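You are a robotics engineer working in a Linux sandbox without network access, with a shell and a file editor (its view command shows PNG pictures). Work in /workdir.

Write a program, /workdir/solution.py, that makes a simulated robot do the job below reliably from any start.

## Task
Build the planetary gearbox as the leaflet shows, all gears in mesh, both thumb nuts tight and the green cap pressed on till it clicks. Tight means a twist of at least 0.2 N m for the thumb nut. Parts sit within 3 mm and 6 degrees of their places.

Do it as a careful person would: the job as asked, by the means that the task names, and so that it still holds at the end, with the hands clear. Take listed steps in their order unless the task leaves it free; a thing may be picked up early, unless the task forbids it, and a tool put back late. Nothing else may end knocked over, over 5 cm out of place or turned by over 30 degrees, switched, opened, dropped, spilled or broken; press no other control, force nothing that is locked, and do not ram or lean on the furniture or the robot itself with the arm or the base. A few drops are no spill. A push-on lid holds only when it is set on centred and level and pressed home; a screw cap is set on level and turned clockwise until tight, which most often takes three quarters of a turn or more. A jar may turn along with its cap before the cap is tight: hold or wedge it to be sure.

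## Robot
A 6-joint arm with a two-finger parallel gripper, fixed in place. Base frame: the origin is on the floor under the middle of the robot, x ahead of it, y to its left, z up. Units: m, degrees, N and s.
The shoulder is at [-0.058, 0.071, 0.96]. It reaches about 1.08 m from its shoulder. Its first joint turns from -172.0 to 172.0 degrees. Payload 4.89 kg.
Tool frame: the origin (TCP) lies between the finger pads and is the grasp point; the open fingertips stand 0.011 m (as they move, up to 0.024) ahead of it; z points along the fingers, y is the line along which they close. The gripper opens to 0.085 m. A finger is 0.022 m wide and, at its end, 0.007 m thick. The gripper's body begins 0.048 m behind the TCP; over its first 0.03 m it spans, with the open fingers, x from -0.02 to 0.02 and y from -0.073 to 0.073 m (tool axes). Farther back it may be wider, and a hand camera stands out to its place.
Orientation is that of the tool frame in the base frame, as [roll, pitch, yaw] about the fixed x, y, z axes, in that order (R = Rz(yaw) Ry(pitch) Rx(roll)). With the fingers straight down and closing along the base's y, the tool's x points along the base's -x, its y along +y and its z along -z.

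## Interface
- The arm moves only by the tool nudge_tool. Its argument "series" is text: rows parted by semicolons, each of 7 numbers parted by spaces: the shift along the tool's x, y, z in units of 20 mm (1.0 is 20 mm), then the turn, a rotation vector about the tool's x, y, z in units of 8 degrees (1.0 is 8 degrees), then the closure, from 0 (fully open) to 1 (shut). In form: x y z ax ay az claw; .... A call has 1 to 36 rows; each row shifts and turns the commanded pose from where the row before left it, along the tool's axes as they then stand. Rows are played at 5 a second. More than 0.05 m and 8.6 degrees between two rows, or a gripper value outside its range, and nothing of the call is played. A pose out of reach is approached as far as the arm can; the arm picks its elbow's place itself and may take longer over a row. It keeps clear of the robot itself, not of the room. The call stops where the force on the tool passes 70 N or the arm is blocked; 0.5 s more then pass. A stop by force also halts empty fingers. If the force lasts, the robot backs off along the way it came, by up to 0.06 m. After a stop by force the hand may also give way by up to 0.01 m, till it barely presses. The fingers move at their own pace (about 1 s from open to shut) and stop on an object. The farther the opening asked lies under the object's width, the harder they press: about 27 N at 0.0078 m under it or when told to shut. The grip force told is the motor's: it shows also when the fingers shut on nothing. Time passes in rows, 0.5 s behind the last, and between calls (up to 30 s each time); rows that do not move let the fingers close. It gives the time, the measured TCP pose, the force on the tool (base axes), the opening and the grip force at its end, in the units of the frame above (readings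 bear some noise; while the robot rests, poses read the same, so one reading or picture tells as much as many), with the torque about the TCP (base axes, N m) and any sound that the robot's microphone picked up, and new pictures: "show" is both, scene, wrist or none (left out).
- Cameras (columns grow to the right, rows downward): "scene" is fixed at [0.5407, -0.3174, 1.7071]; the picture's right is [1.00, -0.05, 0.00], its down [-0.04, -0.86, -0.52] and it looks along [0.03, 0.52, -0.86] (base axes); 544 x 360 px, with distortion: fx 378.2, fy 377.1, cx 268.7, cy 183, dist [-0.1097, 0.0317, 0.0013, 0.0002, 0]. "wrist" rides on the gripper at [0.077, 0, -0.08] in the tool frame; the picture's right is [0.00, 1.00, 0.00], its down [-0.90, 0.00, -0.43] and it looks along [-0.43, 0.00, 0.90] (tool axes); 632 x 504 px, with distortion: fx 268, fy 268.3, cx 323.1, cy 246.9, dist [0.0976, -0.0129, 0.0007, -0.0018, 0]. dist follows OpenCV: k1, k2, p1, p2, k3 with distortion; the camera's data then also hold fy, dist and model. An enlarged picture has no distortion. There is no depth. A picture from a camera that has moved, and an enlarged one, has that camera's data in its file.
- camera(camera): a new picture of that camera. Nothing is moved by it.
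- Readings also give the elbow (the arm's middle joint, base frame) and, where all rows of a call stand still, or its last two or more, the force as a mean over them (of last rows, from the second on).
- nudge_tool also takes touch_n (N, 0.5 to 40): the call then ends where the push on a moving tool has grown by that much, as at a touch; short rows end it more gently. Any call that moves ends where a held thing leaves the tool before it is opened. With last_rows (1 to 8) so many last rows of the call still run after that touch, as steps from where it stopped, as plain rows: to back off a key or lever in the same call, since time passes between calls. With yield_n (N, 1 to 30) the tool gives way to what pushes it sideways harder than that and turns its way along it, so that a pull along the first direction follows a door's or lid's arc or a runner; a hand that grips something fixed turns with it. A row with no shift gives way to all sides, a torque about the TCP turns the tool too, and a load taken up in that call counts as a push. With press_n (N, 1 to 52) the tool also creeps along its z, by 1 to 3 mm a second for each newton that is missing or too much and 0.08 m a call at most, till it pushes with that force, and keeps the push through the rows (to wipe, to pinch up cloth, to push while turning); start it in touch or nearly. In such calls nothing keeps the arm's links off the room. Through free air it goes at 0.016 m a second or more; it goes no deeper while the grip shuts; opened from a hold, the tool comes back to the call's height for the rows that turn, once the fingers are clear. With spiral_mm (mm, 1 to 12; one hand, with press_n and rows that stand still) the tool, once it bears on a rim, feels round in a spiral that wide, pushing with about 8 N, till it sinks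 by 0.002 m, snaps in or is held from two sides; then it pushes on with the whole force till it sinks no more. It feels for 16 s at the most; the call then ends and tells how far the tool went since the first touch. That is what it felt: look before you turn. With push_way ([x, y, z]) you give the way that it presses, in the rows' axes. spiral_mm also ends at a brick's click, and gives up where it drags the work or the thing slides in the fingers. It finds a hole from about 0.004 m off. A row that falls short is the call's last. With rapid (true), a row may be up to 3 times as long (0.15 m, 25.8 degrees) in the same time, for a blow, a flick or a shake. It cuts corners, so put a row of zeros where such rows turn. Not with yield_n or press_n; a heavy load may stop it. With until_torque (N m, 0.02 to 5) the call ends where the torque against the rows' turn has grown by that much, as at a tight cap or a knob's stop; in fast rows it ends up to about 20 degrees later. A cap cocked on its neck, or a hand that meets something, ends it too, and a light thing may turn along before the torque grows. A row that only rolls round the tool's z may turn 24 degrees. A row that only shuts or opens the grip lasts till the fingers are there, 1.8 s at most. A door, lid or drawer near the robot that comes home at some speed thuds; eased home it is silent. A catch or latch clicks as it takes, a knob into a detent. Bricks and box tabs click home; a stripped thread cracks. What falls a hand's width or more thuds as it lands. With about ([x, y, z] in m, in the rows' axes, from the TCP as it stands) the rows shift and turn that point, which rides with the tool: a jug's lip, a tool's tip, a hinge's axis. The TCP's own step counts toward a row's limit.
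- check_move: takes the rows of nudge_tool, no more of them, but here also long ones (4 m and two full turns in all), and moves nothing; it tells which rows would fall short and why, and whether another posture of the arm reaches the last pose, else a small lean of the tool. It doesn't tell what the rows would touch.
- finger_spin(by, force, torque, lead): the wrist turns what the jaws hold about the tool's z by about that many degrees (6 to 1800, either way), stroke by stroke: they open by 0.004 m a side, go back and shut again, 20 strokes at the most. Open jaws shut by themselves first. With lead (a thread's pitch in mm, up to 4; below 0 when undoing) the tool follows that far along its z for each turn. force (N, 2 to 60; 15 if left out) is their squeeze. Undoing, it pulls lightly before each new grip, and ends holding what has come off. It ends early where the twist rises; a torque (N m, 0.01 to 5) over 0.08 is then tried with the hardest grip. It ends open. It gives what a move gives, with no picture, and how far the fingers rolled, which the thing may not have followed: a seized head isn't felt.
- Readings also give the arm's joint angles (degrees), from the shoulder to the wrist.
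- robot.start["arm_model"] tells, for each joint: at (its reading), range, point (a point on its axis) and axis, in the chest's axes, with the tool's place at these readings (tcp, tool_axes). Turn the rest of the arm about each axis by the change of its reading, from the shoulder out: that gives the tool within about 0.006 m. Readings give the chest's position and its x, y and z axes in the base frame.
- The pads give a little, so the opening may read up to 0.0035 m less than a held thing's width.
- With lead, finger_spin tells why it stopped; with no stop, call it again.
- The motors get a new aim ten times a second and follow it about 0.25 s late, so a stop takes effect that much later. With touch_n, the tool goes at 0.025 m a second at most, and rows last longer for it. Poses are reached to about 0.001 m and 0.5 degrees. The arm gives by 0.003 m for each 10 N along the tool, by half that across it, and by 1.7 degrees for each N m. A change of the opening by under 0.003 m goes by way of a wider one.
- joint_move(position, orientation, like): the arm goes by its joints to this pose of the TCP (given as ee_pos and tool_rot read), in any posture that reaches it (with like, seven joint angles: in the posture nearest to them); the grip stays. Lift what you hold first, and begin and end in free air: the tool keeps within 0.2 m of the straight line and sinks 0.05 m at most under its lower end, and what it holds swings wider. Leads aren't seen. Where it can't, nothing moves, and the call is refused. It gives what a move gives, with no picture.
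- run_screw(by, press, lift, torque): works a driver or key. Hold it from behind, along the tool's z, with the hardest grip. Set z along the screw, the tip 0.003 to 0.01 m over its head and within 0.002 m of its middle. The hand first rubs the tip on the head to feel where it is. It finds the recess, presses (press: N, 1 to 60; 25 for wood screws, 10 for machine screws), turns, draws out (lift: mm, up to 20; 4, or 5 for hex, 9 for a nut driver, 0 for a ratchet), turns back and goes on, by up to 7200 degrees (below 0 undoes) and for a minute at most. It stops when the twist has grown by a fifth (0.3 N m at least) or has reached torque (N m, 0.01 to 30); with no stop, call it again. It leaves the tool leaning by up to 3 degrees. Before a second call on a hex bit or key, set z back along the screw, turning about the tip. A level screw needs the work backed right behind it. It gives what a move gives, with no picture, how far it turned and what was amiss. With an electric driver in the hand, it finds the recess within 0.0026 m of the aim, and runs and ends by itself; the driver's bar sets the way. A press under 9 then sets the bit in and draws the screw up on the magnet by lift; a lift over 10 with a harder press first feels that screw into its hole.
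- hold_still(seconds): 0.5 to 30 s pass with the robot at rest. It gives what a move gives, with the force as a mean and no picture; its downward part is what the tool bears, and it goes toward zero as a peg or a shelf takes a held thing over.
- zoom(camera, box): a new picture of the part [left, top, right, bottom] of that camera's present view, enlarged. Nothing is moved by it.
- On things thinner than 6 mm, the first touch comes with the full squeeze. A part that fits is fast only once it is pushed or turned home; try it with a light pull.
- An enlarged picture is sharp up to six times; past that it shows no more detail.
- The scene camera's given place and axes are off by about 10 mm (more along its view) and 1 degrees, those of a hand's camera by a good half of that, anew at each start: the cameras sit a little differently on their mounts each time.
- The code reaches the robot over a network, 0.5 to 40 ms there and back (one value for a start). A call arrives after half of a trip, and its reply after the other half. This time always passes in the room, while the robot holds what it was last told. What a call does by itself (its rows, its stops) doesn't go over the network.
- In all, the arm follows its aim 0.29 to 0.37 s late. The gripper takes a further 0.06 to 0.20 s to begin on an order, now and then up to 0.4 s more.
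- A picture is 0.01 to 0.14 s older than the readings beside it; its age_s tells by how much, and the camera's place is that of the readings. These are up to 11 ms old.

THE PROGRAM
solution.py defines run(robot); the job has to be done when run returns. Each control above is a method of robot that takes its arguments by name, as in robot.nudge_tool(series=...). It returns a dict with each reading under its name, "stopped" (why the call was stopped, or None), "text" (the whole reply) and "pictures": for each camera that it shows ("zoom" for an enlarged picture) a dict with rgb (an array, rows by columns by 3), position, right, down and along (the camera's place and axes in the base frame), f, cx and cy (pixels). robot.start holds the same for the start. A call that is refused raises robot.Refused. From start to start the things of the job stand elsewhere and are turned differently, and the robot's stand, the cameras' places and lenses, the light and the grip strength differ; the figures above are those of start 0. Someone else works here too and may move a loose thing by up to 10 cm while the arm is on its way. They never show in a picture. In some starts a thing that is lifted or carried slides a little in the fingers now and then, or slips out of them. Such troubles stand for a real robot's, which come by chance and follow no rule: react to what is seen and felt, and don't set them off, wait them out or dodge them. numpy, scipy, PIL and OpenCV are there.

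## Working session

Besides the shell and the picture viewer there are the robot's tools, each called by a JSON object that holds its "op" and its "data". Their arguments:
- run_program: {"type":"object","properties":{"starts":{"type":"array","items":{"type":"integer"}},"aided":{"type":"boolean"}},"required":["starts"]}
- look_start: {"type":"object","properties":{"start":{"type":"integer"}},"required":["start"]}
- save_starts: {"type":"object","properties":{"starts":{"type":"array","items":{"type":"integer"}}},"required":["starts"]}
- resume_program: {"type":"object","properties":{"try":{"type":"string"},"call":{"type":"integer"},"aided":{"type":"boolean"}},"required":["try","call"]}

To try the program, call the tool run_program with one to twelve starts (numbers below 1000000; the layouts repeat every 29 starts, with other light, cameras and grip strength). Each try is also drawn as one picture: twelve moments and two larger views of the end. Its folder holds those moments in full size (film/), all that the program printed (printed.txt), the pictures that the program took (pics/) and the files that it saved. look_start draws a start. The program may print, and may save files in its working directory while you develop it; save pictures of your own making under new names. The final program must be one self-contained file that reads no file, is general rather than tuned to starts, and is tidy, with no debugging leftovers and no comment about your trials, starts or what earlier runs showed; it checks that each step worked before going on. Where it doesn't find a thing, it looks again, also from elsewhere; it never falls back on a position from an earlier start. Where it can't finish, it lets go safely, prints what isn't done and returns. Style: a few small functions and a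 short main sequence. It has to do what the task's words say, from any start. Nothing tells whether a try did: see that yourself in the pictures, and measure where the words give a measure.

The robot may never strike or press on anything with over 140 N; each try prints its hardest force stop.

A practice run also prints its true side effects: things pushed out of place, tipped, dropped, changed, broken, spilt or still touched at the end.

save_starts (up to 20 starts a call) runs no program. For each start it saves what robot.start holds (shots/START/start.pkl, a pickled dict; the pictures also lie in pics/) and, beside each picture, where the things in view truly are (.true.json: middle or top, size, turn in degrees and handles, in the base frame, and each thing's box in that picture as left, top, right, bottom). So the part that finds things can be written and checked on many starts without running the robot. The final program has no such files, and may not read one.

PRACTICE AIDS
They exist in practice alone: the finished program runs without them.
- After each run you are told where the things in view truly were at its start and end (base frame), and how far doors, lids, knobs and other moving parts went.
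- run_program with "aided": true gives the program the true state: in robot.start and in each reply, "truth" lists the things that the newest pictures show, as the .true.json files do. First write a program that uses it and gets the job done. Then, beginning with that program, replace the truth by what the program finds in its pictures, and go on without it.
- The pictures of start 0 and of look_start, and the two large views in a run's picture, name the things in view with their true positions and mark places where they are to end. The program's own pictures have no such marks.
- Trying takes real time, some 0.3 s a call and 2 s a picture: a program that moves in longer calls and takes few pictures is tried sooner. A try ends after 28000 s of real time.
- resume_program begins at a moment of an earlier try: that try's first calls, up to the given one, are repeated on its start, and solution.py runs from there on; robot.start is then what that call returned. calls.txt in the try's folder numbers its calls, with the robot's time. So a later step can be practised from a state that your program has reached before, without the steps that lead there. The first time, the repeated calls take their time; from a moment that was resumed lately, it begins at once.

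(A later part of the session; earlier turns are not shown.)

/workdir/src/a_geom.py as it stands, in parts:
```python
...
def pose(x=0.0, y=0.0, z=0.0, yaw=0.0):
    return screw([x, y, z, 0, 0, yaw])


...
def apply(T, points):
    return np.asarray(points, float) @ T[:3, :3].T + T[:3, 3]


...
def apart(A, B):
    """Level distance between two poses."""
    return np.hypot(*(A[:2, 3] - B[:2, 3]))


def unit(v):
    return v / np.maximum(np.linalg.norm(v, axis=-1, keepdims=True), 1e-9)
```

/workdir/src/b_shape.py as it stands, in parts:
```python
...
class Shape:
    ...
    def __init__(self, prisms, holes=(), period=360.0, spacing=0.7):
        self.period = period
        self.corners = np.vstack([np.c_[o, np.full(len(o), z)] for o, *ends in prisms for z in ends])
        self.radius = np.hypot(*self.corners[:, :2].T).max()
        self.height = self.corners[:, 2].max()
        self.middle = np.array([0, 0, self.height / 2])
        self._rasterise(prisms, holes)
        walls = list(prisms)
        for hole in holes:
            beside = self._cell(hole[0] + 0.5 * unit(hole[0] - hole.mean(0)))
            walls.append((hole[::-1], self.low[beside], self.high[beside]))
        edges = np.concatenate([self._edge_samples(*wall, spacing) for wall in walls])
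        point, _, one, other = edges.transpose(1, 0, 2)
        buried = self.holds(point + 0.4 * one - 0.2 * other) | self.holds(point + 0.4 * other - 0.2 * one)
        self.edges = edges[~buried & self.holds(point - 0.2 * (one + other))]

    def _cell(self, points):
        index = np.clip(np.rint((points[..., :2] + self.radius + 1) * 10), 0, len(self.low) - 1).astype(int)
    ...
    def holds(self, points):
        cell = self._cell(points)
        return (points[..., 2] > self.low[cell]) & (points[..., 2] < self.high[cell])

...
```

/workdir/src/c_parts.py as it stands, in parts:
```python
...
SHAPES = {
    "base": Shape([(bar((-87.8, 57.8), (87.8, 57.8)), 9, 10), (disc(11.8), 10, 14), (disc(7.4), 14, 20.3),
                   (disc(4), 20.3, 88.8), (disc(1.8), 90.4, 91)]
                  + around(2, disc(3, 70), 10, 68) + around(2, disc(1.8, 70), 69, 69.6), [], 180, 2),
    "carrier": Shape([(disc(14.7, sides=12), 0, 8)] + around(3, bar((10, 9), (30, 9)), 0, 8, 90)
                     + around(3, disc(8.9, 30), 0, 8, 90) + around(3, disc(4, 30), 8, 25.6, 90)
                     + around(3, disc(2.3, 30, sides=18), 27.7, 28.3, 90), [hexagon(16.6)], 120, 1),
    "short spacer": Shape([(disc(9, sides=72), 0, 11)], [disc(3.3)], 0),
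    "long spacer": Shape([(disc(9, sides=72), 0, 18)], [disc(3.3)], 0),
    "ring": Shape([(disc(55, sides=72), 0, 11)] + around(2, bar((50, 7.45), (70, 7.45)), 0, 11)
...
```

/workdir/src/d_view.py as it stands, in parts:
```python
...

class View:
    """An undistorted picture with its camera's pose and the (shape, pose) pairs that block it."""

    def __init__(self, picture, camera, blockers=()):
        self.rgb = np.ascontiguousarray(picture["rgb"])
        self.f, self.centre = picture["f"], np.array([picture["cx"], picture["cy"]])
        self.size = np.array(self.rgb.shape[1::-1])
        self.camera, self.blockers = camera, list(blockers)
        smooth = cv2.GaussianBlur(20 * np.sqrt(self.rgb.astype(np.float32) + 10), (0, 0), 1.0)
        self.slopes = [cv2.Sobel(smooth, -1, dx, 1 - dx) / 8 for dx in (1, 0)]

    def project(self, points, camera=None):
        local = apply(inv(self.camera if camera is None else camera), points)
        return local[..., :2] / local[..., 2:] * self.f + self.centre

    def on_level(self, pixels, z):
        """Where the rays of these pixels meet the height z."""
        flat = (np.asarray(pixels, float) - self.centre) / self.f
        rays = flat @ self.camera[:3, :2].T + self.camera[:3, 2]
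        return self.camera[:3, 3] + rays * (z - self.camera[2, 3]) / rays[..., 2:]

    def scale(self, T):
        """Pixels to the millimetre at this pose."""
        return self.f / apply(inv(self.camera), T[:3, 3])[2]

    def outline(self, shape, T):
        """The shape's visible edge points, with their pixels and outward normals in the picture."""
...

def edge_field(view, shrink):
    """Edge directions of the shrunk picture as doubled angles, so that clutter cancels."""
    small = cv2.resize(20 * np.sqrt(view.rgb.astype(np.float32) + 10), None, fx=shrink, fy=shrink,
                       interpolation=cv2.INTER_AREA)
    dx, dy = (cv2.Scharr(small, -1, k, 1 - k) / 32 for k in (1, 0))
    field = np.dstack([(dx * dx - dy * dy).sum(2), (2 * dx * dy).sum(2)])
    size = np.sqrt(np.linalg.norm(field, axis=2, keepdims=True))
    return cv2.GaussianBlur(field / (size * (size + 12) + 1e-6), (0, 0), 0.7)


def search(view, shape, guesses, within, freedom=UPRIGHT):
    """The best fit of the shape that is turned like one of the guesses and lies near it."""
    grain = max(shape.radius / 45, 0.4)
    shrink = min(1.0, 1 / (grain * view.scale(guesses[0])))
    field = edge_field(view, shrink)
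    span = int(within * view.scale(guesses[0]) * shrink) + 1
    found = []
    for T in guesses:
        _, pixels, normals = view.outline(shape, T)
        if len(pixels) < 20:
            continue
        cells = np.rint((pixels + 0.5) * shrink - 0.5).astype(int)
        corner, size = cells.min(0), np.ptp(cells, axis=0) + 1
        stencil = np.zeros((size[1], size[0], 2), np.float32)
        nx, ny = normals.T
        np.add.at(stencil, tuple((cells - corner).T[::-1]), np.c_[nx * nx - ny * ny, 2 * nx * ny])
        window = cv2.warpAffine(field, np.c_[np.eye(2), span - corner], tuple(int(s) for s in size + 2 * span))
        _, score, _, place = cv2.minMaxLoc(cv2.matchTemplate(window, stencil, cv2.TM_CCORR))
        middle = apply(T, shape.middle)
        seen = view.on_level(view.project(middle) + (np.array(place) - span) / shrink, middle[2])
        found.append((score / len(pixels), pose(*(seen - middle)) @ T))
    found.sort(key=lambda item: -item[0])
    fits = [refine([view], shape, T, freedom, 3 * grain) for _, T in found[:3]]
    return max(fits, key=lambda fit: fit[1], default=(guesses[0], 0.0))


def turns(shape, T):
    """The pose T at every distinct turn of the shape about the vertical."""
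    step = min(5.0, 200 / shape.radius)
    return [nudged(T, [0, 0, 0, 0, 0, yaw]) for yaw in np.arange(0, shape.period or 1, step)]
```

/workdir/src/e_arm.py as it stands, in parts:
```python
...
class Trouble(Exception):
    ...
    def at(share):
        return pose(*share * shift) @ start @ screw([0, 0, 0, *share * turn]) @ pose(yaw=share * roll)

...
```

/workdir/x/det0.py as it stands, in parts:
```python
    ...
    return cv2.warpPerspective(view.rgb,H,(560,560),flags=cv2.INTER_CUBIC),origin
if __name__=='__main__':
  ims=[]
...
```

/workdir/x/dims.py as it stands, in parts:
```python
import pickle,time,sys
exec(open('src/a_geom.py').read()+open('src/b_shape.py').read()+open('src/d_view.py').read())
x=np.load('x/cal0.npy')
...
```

View /workdir/v/a.png

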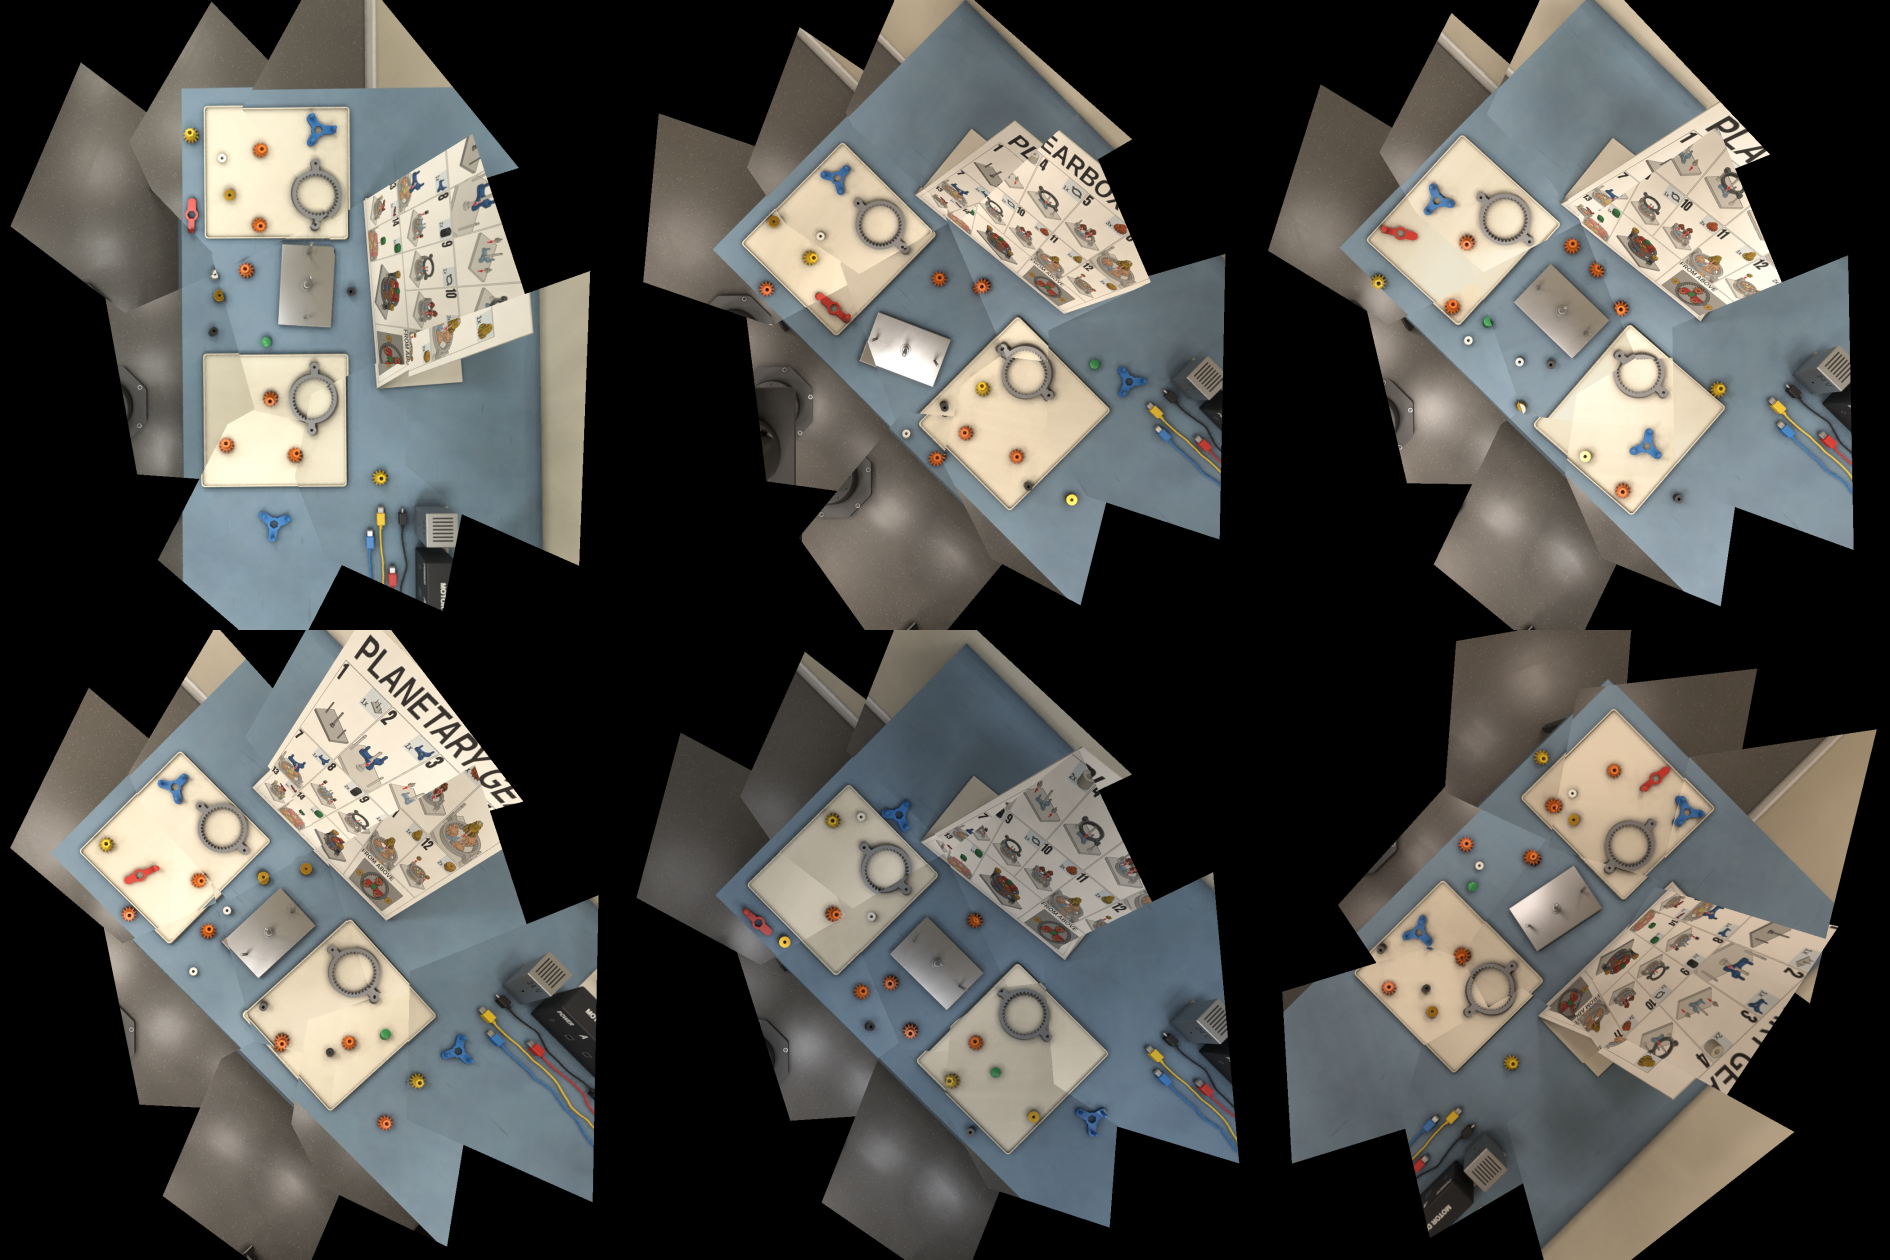

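```bash
cd /workdir && cat > x/det1.py <<'EOF'
import glob,pickle,sys,time
for f in sorted(glob.glob('src/[a-e]_*.py')): exec(open(f).read())
def face(shape):
    e=shape.edges[shape.edges[:,3,2]>0.9]
    lv,c=np.unique(e[:,0,2],return_counts=True)
    return e[e[:,0,2]==lv[c.argmax()]]
def stencil_of(cells,normals):
    cells=np.rint(cells).astype(int)
    corner, size = cells.min(0), np.ptp(cells, axis=0) + 1
    st = np.zeros((size[1], size[0], 2), np.float32)
    nx, ny = normals.T[:2]
    np.add.at(st, tuple((cells - corner).T[::-1]), np.c_[nx * nx - ny * ny, 2 * nx * ny])
    return st/len(cells),corner
def field_of(img):
    small=20*np.sqrt(img.astype('f4')+10)
    dx, dy = (cv2.Scharr(small, -1, k, 1 - k) / 32 for k in (1, 0))
    field = np.dstack([(dx * dx - dy * dy).sum(2), (2 * dx * dy).sum(2)])
    size = np.sqrt(np.linalg.norm(field, axis=2, keepdims=True))
    return cv2.GaussianBlur(field / (size * (size + 12) + 1e-6), (0, 0), 0.7)
def sightings(view,names,table=742):
    q=(view.size*[[0,0],[1,0],[1,1],[0,1]]).astype('f4')
    origin=view.on_level(view.size/2,table+10)-[300,300,0]
    H=cv2.getPerspectiveTransform(q,(view.on_level(q,table+10)-origin)[:,:2].astype('f4'))
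    field=field_of(cv2.warpPerspective(view.rgb,H,(600,600),flags=cv2.INTER_CUBIC,borderMode=cv2.BORDER_REPLICATE))
    field*=cv2.warpPerspective(np.ones(view.rgb.shape[:2],'f4'),H,(600,600))[...,None]
    for name in names:
        shape=SHAPES[name]; e=face(shape); ts=turns(shape,np.eye(4))
        best=np.zeros((600,600),'f4'); arg=np.zeros((600,600),int)
        for k,T in enumerate(ts):
            st,corner=stencil_of(apply(T,e[:,0])[:,:2],apply(T,e[:,2]))
            sc=sum(cv2.filter2D(field[...,c],-1,st[...,c],anchor=tuple(int(a) for a in -corner),borderType=0) for c in (0,1))
            arg[sc>best]=k; best=np.maximum(best,sc)
        for y,x in np.argwhere((best>0.2)&(best==cv2.dilate(best,np.ones((31,31))))):
            px=view.project(origin+[x,y,0]); p=view.on_level(px,table+e[0,0,2])
            T=pose(p[0],p[1],table)@ts[arg[y,x]]
            ins=view.project(apply(T,e[:,0]-1.5*e[:,2])).astype('f4')
            col=np.median(cv2.remap(view.rgb,ins[None],None,1,borderMode=1)[0],0).astype('u1')
            yield name,T,best[y,x],cv2.cvtColor(col[None,None],cv2.COLOR_RGB2HSV)[0,0],px
if __name__=='__main__':
  out={}
  for s in (0,1,4,5,7,8,12,14):
    L=pickle.load(open(f'runs/006_start{s}/log.pkl','rb')); t0=time.time(); R=[]
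    for k,t in enumerate(L):
        v=View(t['pic'],t['camera'])
        R+=[(k,)+r for r in sightings(v,SHAPES)]
    out[s]=R; print(s,len(R),time.time()-t0)
  pickle.dump(out,open('x/det1.pkl','wb'))
EOF
python3 x/det1.py
cat > x/det1b.py <<'EOF'
exec(open('x/det1.py').read().split("if __name__")[0])
out=pickle.load(open('x/det1.pkl','rb'))
N={'base':1,'carrier':2,'short spacer':2,'long spacer':2,'ring':2,'planet':6,'sun':2,'nut':2,'crank':1,'cap':1}
def ok(n,c):
    h,s,v=map(int,c)
    return {'base':s<90,'carrier':95<h<120 and s>110,'short spacer':s<75 and v>130,'long spacer':v<110,'ring':s<70,'planet':4<h<16 and s>90,'sun':17<h<35 and s>100,'nut':15<h<35 and s>80,'crank':(h<6 or h>170) and s>90,'cap':50<h<90 and s>70}[n]
for n in N:
  print(n)
  for s,R in out.items():
    C=sorted([r for r in R if r[1]==n and ok(n,r[4])],key=lambda r:-r[3]); K=[]
    for r in C:
        if all(apart(r[2],k[2])>25 for k in K): K.append(r)
    print('  ',s,' '.join(f"{r[3]:.2f}{tuple(map(int,r[4]))}".replace(' ','') for r in K[max(0,N[n]-2):N[n]]),'|',' '.join(f"{r[3]:.2f}{tuple(map(int,r[4]))}".replace(' ','') for r in K[N[n]:N[n]+2]))
EOF
python3 x/det1b.py
```

```text
0 887 60.32193446159363
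1 1041 59.38605093955994
4 1016 57.18978524208069
5 895 57.44984292984009
7 1210 53.73765540122986
8 831 52.868207931518555
12 984 53.90123891830444
14 1009 54.768879413604736
base
   0 0.49(23,30,110) | 0.39(23,48,217) 0.38(22,53,193)
   1 0.53(21,26,157) | 0.38(22,43,247) 0.37(22,42,221)
   4 0.49(16,27,180) | 0.40(16,40,234) 0.37(19,54,223)
   5 0.42(16,42,152) | 0.40(19,38,229) 0.39(19,49,239)
   7 0.50(17,35,146) | 0.41(23,23,229) 0.40(20,46,250)
   8 0.63(20,7,117) | 0.45(45,5,99) 0.42(90,3,97)
   12 0.50(105,3,172) | 0.38(18,35,194) 0.36(19,36,205)
   14 0.55(101,28,99) | 0.37(17,63,199) 0.37(17,63,187)
carrier
   0 0.59(105,145,121) 0.59(105,136,137) | 
   1 0.58(105,163,174) 0.54(105,143,196) | 
   4 0.65(106,140,148) 0.55(106,149,135) | 
   5 0.64(106,143,184) 0.56(105,128,171) | 
   7 0.66(106,139,185) 0.50(106,151,155) | 
   8 0.56(106,173,136) 0.49(107,141,136) | 
   12 0.65(107,159,152) 0.61(107,126,164) | 
   14 0.61(106,129,134) 0.54(106,148,136) | 
short spacer
   0 0.75(25,35,205) 0.73(23,39,215) | 0.49(25,19,151) 0.45(27,19,131)
   1 0.75(24,15,236) 0.63(30,9,255) | 0.43(23,16,144) 0.43(20,9,166)
   4 0.74(17,42,228) 0.67(18,42,238) | 0.48(15,25,143) 0.46(16,26,148)
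   5 0.73(22,11,245) 0.71(24,24,255) | 0.43(13,23,174) 0.41(13,24,150)
   7 0.74(26,25,255) 0.72(25,25,255) | 0.45(16,21,161) 0.45(16,22,153)
   8 0.64(19,18,193) 0.63(19,20,178) | 0.25(19,23,156) 0.25(18,22,137)
   12 0.67(18,19,231) 0.65(18,20,231) | 0.47(150,4,138) 0.44(150,4,135)
   14 0.76(16,48,232) 0.67(16,48,232) | 0.38(18,34,150) 0.36(16,54,199)
long spacer
   0 0.61(20,39,59) 0.51(26,31,58) | 0.46(177,42,61) 0.44(99,21,87)
   1 0.58(24,23,56) 0.57(23,18,58) | 0.51(178,79,84) 0.48(103,95,97)
   4 0.61(15,33,78) 0.52(16,38,74) | 0.50(20,22,104) 0.46(104,110,65)
   5 0.58(13,23,100) 0.56(12,32,105) | 0.45(57,102,80) 0.30(15,43,48)
   7 0.61(15,52,69) 0.54(15,44,69) | 0.44(109,117,85) 0.43(12,45,57)
   8 0.58(150,5,54) 0.54(0,6,43) | 0.47(145,30,51) 0.42(107,117,59)
   12 0.65(10,9,85) 0.58(0,4,57) | 0.47(96,44,93) 0.45(105,17,92)
   14 0.65(15,49,62) 0.56(13,45,90) | 0.46(12,41,93) 0.45(48,15,86)
ring
   0 0.38(27,22,126) 0.26(25,20,153) | 0.21(22,51,156)
   1 0.25(23,21,148) 0.24(20,34,167) | 0.23(18,25,176) 0.20(22,36,249)
   4 0.38(17,29,141) 0.37(17,29,143) | 
   5 0.25(16,45,180) 0.24(16,37,174) | 0.23(16,41,188)
   7 0.38(17,23,155) 0.36(18,24,140) | 0.21(172,21,181)
   8 0.25(18,28,136) 0.22(90,3,102) | 0.22(19,26,140)
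   12 0.37(150,2,126) 0.34(0,4,130) | 
   14 0.36(15,40,114) 0.29(14,37,117) | 
planet
   0  | 
   1 0.23(11,191,194) | 
   4 0.25(10,179,195) | 
   5 0.25(11,198,201) 0.25(11,194,172) | 
   7 0.27(11,185,187) | 
   8 0.25(11,185,163) 0.24(10,192,118) | 
   12 0.21(11,184,180) | 
   14  | 
sun
   0 0.23(22,192,106) | 
   1 0.27(23,174,174) 0.21(23,170,188) | 
   4  | 
   5 0.30(21,169,180) 0.23(22,189,177) | 
   7 0.22(22,193,164) | 
   8  | 
   12 0.20(23,188,180) | 
   14 0.24(21,192,138) | 
nut
   0 0.72(23,166,251) 0.62(20,203,127) | 0.37(23,193,143) 0.37(22,201,138)
   1 0.67(21,190,187) 0.66(20,198,138) | 0.38(23,186,185) 0.34(23,151,194)
   4 0.76(28,138,255) 0.64(19,204,144) | 0.40(22,193,190) 0.37(22,198,193)
   5 0.66(20,190,205) 0.64(19,208,162) | 0.40(22,206,168) 0.38(21,164,187)
   7 0.70(19,193,177) 0.68(19,206,156) | 0.44(19,155,133) 0.39(21,178,168)
   8 0.75(21,175,235) 0.64(21,183,160) | 0.36(23,195,141) 0.35(22,190,126)
   12 0.75(22,167,247) 0.66(20,184,179) | 0.41(23,189,173) 0.40(22,189,151)
   14 0.63(18,201,136) 0.63(19,197,155) | 0.38(20,195,149) 0.37(21,206,146)
crank
   0 0.66(3,138,186) | 
   1 0.64(2,136,247) | 
   4 0.57(3,189,166) | 
   5 0.63(2,186,201) | 
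   7 0.61(2,175,229) | 0.38(3,99,106)
   8 0.65(1,147,166) | 
   12 0.63(2,168,202) | 
   14 0.59(3,189,173) | 
cap
   0 0.57(68,134,126) | 
   1 0.58(67,138,165) | 
   4 0.64(55,81,79) | 0.59(66,132,116)
   5 0.59(65,132,156) | 
   7 0.66(64,131,144) | 
   8 0.68(68,137,106) | 0.39(67,118,54)
   12 0.60(69,141,136) | 
   14 0.55(65,127,114) | 
```

```bash
cd /workdir && cat x/cal0.py x/e3.py && python3 - <<'EOF'
import pickle
s=pickle.load(open('shots/5/start.pkl','rb'))
print(s.keys()); print(s['arm_model']); print(s['text'][:1500])
EOF
cat shots/5/pics/*scene*.true.json | head -c 900; ls shots/5 shots/5/pics
```

```text
import pickle,cv2,numpy as np
from scipy.spatial.transform import Rotation as Rot
from scipy.optimize import least_squares
from scipy.ndimage import map_coordinates
L=pickle.load(open('runs/003_start0/log.pkl','rb'))
def cam(l,x):
    p=l['pic']; A=np.array([p['right'],p['down'],p['along']]).T
    return p['position']*1e3+A@x[:3], A@Rot.from_rotvec(np.radians(x[3:6])).as_matrix(), p['f']*(1+x[6]), np.array([p['cx'],p['cy']])
def proj(l,x,P):
    C,A,f,c=cam(l,x); q=(P-C)@A; return q[:,:2]/q[:,2:]*f+c
def hole(l,c,r):
    im=cv2.GaussianBlur(l['pic']['rgb'].astype(np.float32),(0,0),1)
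    c=np.array(c)/0.9; r=np.array(r)/.9; pts=[]
    for a in np.arange(0,6.28,0.06):
        n=np.array([np.cos(a),np.sin(a)]); s=np.arange(-5,5,0.1)
        uv=c+n*r+s[:,None]*n
        v=np.array([map_coordinates(im[...,k],uv.T[::-1],order=3,prefilter=False) for k in range(3)])
        g=np.linalg.norm(np.gradient(v,axis=1),axis=0); pts.append(uv[g.argmax()])
    return np.array(pts)
obs=[(0,1,(266,265),(44,48)),(0,2,(843-569,268),(41,35)),(0,4,(1413-1138,264),(41,35)),
(1,5,(263,712-454),(45,49)),(1,6,(839-569,742-454),(42,34)),(1,8,(1416-1138,742-454),(42,34)),
(2,17,(268,252),(100,110)),(2,18,(843-569,237),(85,73)),(3,22,(270,713-454),(86,73))]
for i in (20,21,24): cv2.imwrite(f'v/t{i}.png',L[i]['pic']['rgb'][:,:,::-1])
O=[(k,L[i],hole(L[i],c,r)) for k,i,c,r in obs]
P0=np.array([[420,359,764,4],[243,522,769,4],[426,229,751,9],[723,-64,762,9.]])
def res(v):
    x=v[:7]; P=P0+v[7:].reshape(-1,4); out=[]
    for k,l,uv in O:
        C,A,f,c=cam(l,x); d=np.c_[(uv-c)/f,np.ones(len(uv))]@A.T
        W=C+d*((P[k,2]-C[2])/d[:,2:]); out.append(np.hypot(*(W-P[k,:3])[:,:2].T)-P[k,3])
    return np.concatenate(out+[v[7:].reshape(-1,4)[:,2]*0.5,v[7:]*0.001,[x[6]*1e3],x[3:6]*0.05])
r=least_squares(res,np.zeros(23),loss='soft_l1',f_scale=0.05)
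print(r.x[:7].round(3)); print((P0+r.x[7:].reshape(-1,4)).round(2), np.median(abs(r.fun)))
np.save('x/cal0.npy',r.x[:7])
def run(robot):
    a=Arm(robot)
    def cgo(tag,p,R,step=0.04,extra=0,**k):
        p=np.array(p,float)
        d=a.play(a.rows(a.cp,a.cR,p,R,0,step)+[[0]*7]*extra,**k); a.cp,a.cR=p,R
        rep(tag)
    def rep(tag):
        print(tag,'err',np.round((a.p-a.cp)*1e3,1),np.round(np.degrees(Rot.from_matrix(a.R@a.cR.T).as_rotvec()),2),'pos',np.round((a.p-p0)*1e3,1),a.last['time_s'])
    R=down(225); p0=np.array([0.60,0.26,0.90])
    cgo('big',p0,R,extra=2)
    for i in range(1,16): cgo('x+',p0+[i*2e-4,0,0],R)
    for i in range(14,-1,-1): cgo('x-',p0+[i*2e-4,0,0],R)
    rng=np.random.default_rng(0)
    for i in range(5):
        cgo('out',p0+rng.normal(size=3)*0.004,R); cgo('back',p0,R)
    for st in (0.01,0.005,0.002):
        for i in range(3): cgo('dn%g'%st,p0-[0,0,0.00999*(i+1)],R,st)
        cgo('up',p0,R)
    for i in range(4):
        cgo('far',p0+[-0.1,rng.uniform(-.2,.2),0.02],down(225+rng.uniform(-60,60))); cgo('back',p0,R,extra=2)
    for i in range(8):
        p=p0+rng.normal(size=3)*(0.0005 if i>3 else 0.01); t=time.time()
        a.take(robot.joint_move(position=list(p),orientation=[180,0,-135])); a.cp=p; rep('jm %.1f'%(time.time()-t))
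    print(a.last['text'])
    for i in range(3): cgo('dn',a.cp-[0,0,0.005],R,0.002)
    for i in range(8): cgo('rot',a.cp,down(225+0.2*(i+1)))
dict_keys(['stopped', 'text', 'time_s', 'ee_pos', 'tool_rot', 'ft_force', 'wrist_torque', 'width', 'grip_force', 'joint angles', 'elbow', 'chest position', 'chest axes', 'pictures', 'arm_model'])
{'at': [-24.22, -3.25, 0.0, 112.18, 108.93, 90.0, -24.23], 'range': [[-170.0, 170.0], [-95.0, 112.0], [0.0, 0.0], [2.0, 164.0], [-66.0, 273.0], [-170.0, 170.0], [-175.0, 175.0]], 'point': [[0.06, 0.0, 0.0], [0.1166, 0.1258, 0.0], [0.1166, 0.1258, 0.0], [0.0409, 0.0163, 0.4243], [0.3791, -0.1359, 0.2972], [0.4312, -0.0201, 0.2972], [0.5224, -0.0611, 0.1972]], 'axis': [[0.0, 0.0, 1.0], [0.4103, 0.912, 0.0], [0.0, 0.0, 0.0], [0.4103, 0.912, 0.0], [-0.4103, -0.912, 0.0], [-0.912, 0.4103, -0.0001], [0.0001, 0.0, -1.0]], 'slides': [False, False, False, False, False, False, False], 'tcp': [0.5224, -0.0611, 0.0551], 'tool_axes': [[-1.0, -0.0002, -0.0001], [-0.0002, 1.0, 0.0], [0.0001, 0.0, -1.0]]}
time_s: 0.0
ee_pos: [0.5224, -0.061, 1.0151]
tool_rot: [180.0, 0.0, 180.0]
ft_force: [-0.1, 0.2, -0.5]
wrist_torque: [0.02, 0.02, 0.02]
width: 0.0852
grip_force: 0.0
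joint angles: [-24.2, -3.2, 0.0, 112.2, 108.9, 90.0, -24.2]
elbow: [0.0422, 0.0157, 1.3825]
chest position: [0.0001, -0.0, 0.9601]
chest axes: [[1.0, 0.0002, 0.0], [-0.0002, 1.0, 0.0], [0.0, 0.0, 1.0]]
{"time_s": 0.0, "things": [{"name": "gearbox base", "centre": [0.625, 0.362, 0.785], "size": [0.176, 0.116, 0.091], "yaw": -45.0, "tilt": 0, "foot_top_z": [0.74, 0.831], "box": [229, 166, 289, 216]}, {"name": "planet carrier", "centre": [0.342, 0.607, 0.758], "size": [0.07, 0.063, 0.028], "yaw": 137.0, "tilt": 0, "foot_top_z": [0.744, 0.772], "box": [158, 253, 182, 277]}, {"name": "short spacer", "centre": [0.418, 0.294, 0.745], "size": [0.018, 0.018, 0.011], "yaw": 73.0, "tilt": 0, "foot_top_z": [0.74, 0.751], "box": [279, 240, 285, 248]}, {"name": "short spacer", "centre": [0.533, 0.253, 0.745], "size": [0.018, 0.018, 0.011], "yaw": 125.0, "tilt": 0, "foot_top_z": [0.74, 0.751], "box": [290, 209, 297, 215]}, {"name": "ring gear", "centre": [0.493, 0.571, 0.749], "size": [0.16, 0.109, 0.011], "yaw": -43.0, "tilt": 0, "foot_top_z": [0.744, 0.755], "box": [171, 206, 212, 242]}, {"name": "shots/5:
pics
start.pkl

shots/5/pics:
000_scene.json
000_scene.png
000_scene.true.json
000_wrist.json
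000_wrist.png
000_wrist.true.json
```

```bash
cd /workdir && python3 -c "
import cv2,scipy,numpy; print(cv2.__version__,scipy.__version__,numpy.__version__,hasattr(cv2,'SIFT_create'))" && 
python3 - <<'EOF'
import re
p='src/b_shape.py'; s=open(p).read()
s=s.replace("""        self.edges = edges[~buried & self.holds(point - 0.2 * (one + other))]
""","""        self.edges = edges[~buried & self.holds(point - 0.2 * (one + other))]
        self.cloud = point[np.unique(np.rint(point / 4), axis=0, return_index=True)[1]]
""")
open(p,'w').write(s)

p='src/d_view.py'; s=open(p).read()
old=s[s.index("def edge_field"):s.index("def search")]
new='''def edge_field(rgb):
    """Edge directions of a picture as doubled angles, so that clutter cancels."""
    dx, dy = (cv2.Scharr(even_grain(rgb), -1, k, 1 - k) / 32 for k in (1, 0))
    field = np.dstack([(dx * dx - dy * dy).sum(2), (2 * dx * dy).sum(2)])
    size = np.sqrt(np.linalg.norm(field, axis=2, keepdims=True))
    return cv2.GaussianBlur(field / (size * (size + 12) + 1e-6), (0, 0), 0.7)


def correlate(field, pixels, normals, span):
    """How well an outline agrees with the edge field at each shift of up to span pixels."""
    cells = np.rint(pixels).astype(int)
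    corner, size = cells.min(0), np.ptp(cells, axis=0) + 1
    stencil = np.zeros((size[1], size[0], 2), np.float32)
    nx, ny = normals.T
    np.add.at(stencil, tuple((cells - corner).T[::-1]), np.c_[nx * nx - ny * ny, 2 * nx * ny] / len(cells))
    window = cv2.warpAffine(field, np.c_[np.eye(2), span - corner], tuple(int(s) for s in size + 2 * span))
    return cv2.matchTemplate(window, stencil, cv2.TM_CCORR)


'''
s=s.replace(old,new)
old=s[s.index("        cells = np.rint((pixels + 0.5)"):s.index("        middle = apply(T, shape.middle)")]
s=s.replace(old,"        _, score, _, place = cv2.minMaxLoc(correlate(field, (pixels + 0.5) * shrink - 0.5, normals, span))\n")
s=s.replace("score / len(pixels), ","score, ")
s=s.replace("field = edge_field(view, shrink)","field = edge_field(cv2.resize(view.rgb, None, fx=shrink, fy=shrink, interpolation=cv2.INTER_AREA))")
s=s.replace("20 * np.sqrt(self.rgb.astype(np.float32) + 10)","even_grain(self.rgb)")
s=s.replace("class View:",'''def even_grain(rgb):
    """The picture on a scale where its grain is alike in light and shade."""
    return 20 * np.sqrt(rgb.astype(np.float32) + 10)


class View:''')
s=s.replace('''    def on_level(self, pixels, z):
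        """Where the rays of these pixels meet the height z."""
        flat = (np.asarray(pixels, float) - self.centre) / self.f
        rays = flat @ self.camera[:3, :2].T + self.camera[:3, 2]
''','''    def rays(self, pixels):
        return unit((pixels - self.centre) / self.f @ self.camera[:3, :2].T + self.camera[:3, 2])

    def on_level(self, pixels, z):
        """Where the rays of these pixels meet the height z."""
        rays = self.rays(pixels)
''')
open(p,'w').write(s)
EOF
cat > src/f_find.py <<'EOF'
# ---------------------------------------------------------------- finding things

# Height of each part's plainest face, and the ranges of its hue, saturation and brightness.
LOOKS = {
    "base": (10, (-20, 160), (0, 100), (0, 255)),
    "carrier": (8, (95, 120), (90, 255), (0, 255)),
    "short spacer": (11, (-20, 160), (0, 80), (140, 255)),
    "long spacer": (18, (-20, 160), (0, 80), (0, 135)),
    "ring": (11, (-20, 160), (0, 70), (0, 225)),
    "planet": (20.3, (5, 16), (85, 255), (0, 255)),
    "sun": (21.2, (17, 35), (100, 255), (0, 255)),
    "nut": (14, (15, 35), (75, 255), (0, 255)),
    "crank": (8, (-10, 6), (85, 255), (0, 255)),
    "cap": (12, (50, 90), (70, 255), (0, 255)),
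}


def plain_face(name):
    """Points and outward normals along the rim of the part's plainest face."""
    point, _, normal, other = SHAPES[name].edges.transpose(1, 0, 2)
    keep = (point[:, 2] == np.float32(LOOKS[name][0])) | (point[:, 2] == LOOKS[name][0])
    keep &= other[:, 2] > 0
    if name == "ring":
        keep &= np.hypot(*point[:, :2].T) > 50
    return point[keep], normal[keep]


def has_colour(name, rgb):
    hsv = cv2.cvtColor(rgb, cv2.COLOR_RGB2HSV).astype(int)
    hsv[..., 0] = (hsv[..., 0] + 20) % 180 - 20
    low, high = np.transpose(LOOKS[name][1:])
    return ((hsv >= low) & (hsv <= high)).all(-1)


def looks_like(view, name, T):
    """Whether the picture has the part's colour where the part would be."""
    _, pixels, normals = view.outline(SHAPES[name], T)
    inside = (pixels - 1.2 * view.scale(T) * normals).astype(np.float32)
    return len(pixels) > 20 and has_colour(name, cv2.remap(view.rgb, inside[None], None, cv2.INTER_NEAREST)).mean() > 0.3


def sightings(view, name, table):
    """Poses, with their support, of the upright parts of one kind that a wide picture shows."""
    shape, (points, normals) = SHAPES[name], plain_face(name)
    grain = max(1.0, shape.radius / 35)
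    span = int(300 / grain)
    middle = view.on_level(view.size / 2, table + points[0, 2])
    corners = np.float32(view.size * [[0, 0], [1, 0], [1, 1], [0, 1]])
    level = np.float32((view.on_level(corners, middle[2]) - middle)[:, :2] / grain + span)
    field = edge_field(cv2.warpPerspective(view.rgb, cv2.getPerspectiveTransform(corners, level), (2 * span, 2 * span)))
    poses = turns(shape, np.eye(4))
    scores = np.array([correlate(field, apply(T, points)[:, :2] / grain + span, apply(T, normals)[:, :2], span)
                       for T in poses])
    best = scores.max(0)
    peaks = np.argwhere((best > 0.25) & (best == cv2.dilate(best, np.ones((31, 31)))))
    for row, column in peaks:
        T = pose(*middle[:2] + grain * np.array([column - span, row - span]), table) @ poses[scores[:, row, column].argmax()]
        if looks_like(view, name, T):
            yield search(view, shape, turns(shape, T) if shape.period < 90 else [T], 3, (50, 50, 3, 0, 0, 50)) + (best[row, column],)


EOF
cat > x/det2.py <<'EOF'
import glob,pickle,sys,time
for f in sorted(glob.glob('src/[a-f]_*.py')): exec(open(f).read())
N={'base':1,'carrier':2,'short spacer':2,'long spacer':2,'ring':2,'planet':6,'sun':2,'nut':2,'crank':1,'cap':1}
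from multiprocessing import Pool
cv2.setNumThreads(1)
def one(s):
    L=pickle.load(open(f'runs/006_start{s}/log.pkl','rb')); t0=time.time(); R=[]
    for k,t in enumerate(L):
        v=View(t['pic'],t['camera'])
        for n in N:
            if n!='base' or k==8: R+=[(k,n)+r for r in sightings(v,n,742)]
    print(s,len(R),time.time()-t0); return s,R
out=dict(Pool(2).map(one,(0,1,4,5,7,8,12,14)))
pickle.dump(out,open('x/det2.pkl','wb'))
for n in N:
  print(n)
  for s,R in out.items():
    C=sorted([r for r in R if r[1]==n],key=lambda r:-r[3]-r[4]); K=[]
    for r in C:
        if all(apart(r[2],k[2])>25 for k in K): K.append(r)
    print('  ',s,' '.join(f"{r[3]:.2f}/{r[4]:.2f}" for r in K[max(0,N[n]-2):N[n]]),'|',' '.join(f"{r[3]:.2f}/{r[4]:.2f}" for r in K[N[n]:N[n]+2]),end=';')
  print()
EOF
OMP_NUM_THREADS=1 python3 x/det2.py
```

```text
4.12.0 1.16.1 2.3.5 True
1 107 37.760942220687866
5 96 36.73096323013306
8 84 35.396456480026245
12 94 35.39685821533203
0 97 37.092745542526245
4 108 37.33003640174866
7 124 37.90124821662903
14 113 36.60364031791687
base
   0 0.71/0.55 | 0.30/0.34 0.20/0.30;   1 0.67/0.59 | 0.45/0.35 0.30/0.35;   4 0.78/0.55 | 0.36/0.28 0.14/0.37;   5 0.72/0.53 | 0.21/0.39 0.26/0.33;   7 0.71/0.60 | 0.40/0.28 0.32/0.37;   8 0.72/0.59 | 0.34/0.33 0.23/0.44;   12 0.78/0.58 | 0.41/0.27 0.29/0.36;   14 0.72/0.65 | 0.48/0.37 0.34/0.36;
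carrier
   0 0.74/0.61 0.61/0.59 | ;   1 0.72/0.53 0.68/0.57 | ;   4 0.81/0.64 0.68/0.55 | ;   5 0.73/0.62 0.68/0.52 | ;   7 0.69/0.67 0.73/0.50 | ;   8 0.78/0.48 0.66/0.55 | ;   12 0.82/0.65 0.75/0.61 | ;   14 0.68/0.61 0.70/0.57 | ;
short spacer
   0 0.84/0.73 0.72/0.73 | 0.49/0.49 0.44/0.28;   1 0.81/0.74 0.79/0.62 | 0.52/0.43 0.51/0.42;   4 0.81/0.72 0.84/0.64 | 0.55/0.46 0.55/0.44;   5 0.79/0.73 0.72/0.73 | 0.63/0.49 0.49/0.47;   7 0.84/0.76 0.78/0.74 | 0.55/0.46 0.56/0.44;   8 0.86/0.63 0.79/0.67 | 0.43/0.27 0.38/0.27;   12 0.79/0.66 0.79/0.63 | 0.47/0.43 0.39/0.36;   14 0.82/0.68 0.73/0.76 | 0.39/0.34 0.34/0.38;
long spacer
   0 0.71/0.72 0.68/0.62 | 0.70/0.49 0.55/0.46;   1 0.86/0.58 0.80/0.58 | 0.46/0.48 0.44/0.48;   4 0.84/0.51 0.75/0.50 | 0.54/0.43 0.44/0.49;   5 0.81/0.59 0.79/0.57 | 0.54/0.48 0.44/0.47;   7 0.81/0.60 0.81/0.54 | 0.57/0.38 0.50/0.43;   8 0.87/0.56 0.86/0.54 | 0.52/0.42 0.47/0.45;   12 0.90/0.63 0.88/0.56 | 0.55/0.45 0.49/0.48;   14 0.74/0.61 0.69/0.54 | 0.48/0.46 0.49/0.43;
ring
   0 0.58/0.43 0.36/0.26 | ;   1 0.38/0.28 0.29/0.35 | ;   4 0.66/0.45 0.61/0.44 | ;   5 0.43/0.33 0.41/0.33 | ;   7 0.65/0.43 0.62/0.41 | ;   8 0.61/0.38 0.65/0.35 | ;   12 0.66/0.43 0.63/0.42 | ;   14 0.68/0.34 0.57/0.44 | ;
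planet
   0 0.48/0.61 0.44/0.60 | ;   1 0.50/0.63 0.49/0.60 | 0.24/0.38 0.22/0.27;   4 0.62/0.56 0.59/0.55 | 0.23/0.27;   5 0.63/0.57 0.58/0.58 | 0.31/0.29 0.25/0.26;   7 0.53/0.63 0.55/0.59 | 0.28/0.25 0.21/0.32;   8 0.64/0.58 0.58/0.62 | ;   12 0.57/0.61 0.58/0.55 | ;   14 0.47/0.55 0.43/0.54 | 0.21/0.31;
sun
   0 0.58/0.44 0.33/0.61 | 0.21/0.64 0.38/0.39;   1 0.58/0.40 0.31/0.63 | 0.29/0.64 0.54/0.39;   4 0.31/0.74 0.54/0.44 | 0.56/0.41 0.29/0.65;   5 0.69/0.47 0.65/0.38 | 0.26/0.62 0.24/0.61;   7 0.66/0.41 0.29/0.68 | 0.30/0.66 0.28/0.64;   8 0.65/0.44 0.22/0.69 | 0.23/0.56 0.28/0.34;   12 0.29/0.73 0.54/0.44 | 0.51/0.42 0.24/0.63;   14 0.57/0.42 0.52/0.46 | 0.33/0.61 0.27/0.64;
nut
   0 0.77/0.60 0.63/0.71 | 0.44/0.37 0.38/0.37;   1 0.84/0.67 0.79/0.64 | 0.41/0.34 0.38/0.37;   4 0.82/0.76 0.75/0.65 | 0.42/0.41 0.47/0.34;   5 0.82/0.67 0.81/0.66 | 0.55/0.36 0.43/0.39;   7 0.81/0.67 0.77/0.70 | 0.45/0.43 0.48/0.34;   8 0.81/0.75 0.85/0.65 | 0.46/0.36 0.48/0.34;   12 0.78/0.74 0.60/0.65 | 0.52/0.41 0.46/0.41;   14 0.81/0.60 0.76/0.62 | 0.45/0.38 0.42/0.37;
crank
   0 0.78/0.67 | ;   1 0.82/0.62 | 0.38/0.25 0.24/0.29;   4 0.77/0.59 | ;   5 0.75/0.63 | 0.43/0.35 0.27/0.28;   7 0.90/0.61 | 0.36/0.39;   8 0.85/0.65 | 0.36/0.36;   12 0.86/0.62 | 0.36/0.36;   14 0.79/0.61 | ;
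cap
   0 0.72/0.57 | 0.32/0.36;   1 0.89/0.58 | ;   4 0.87/0.58 | ;   5 0.91/0.61 | ;   7 0.91/0.65 | 0.36/0.32;   8 0.95/0.67 | 0.51/0.32;   12 0.89/0.59 | ;   14 0.77/0.54 | ;
```

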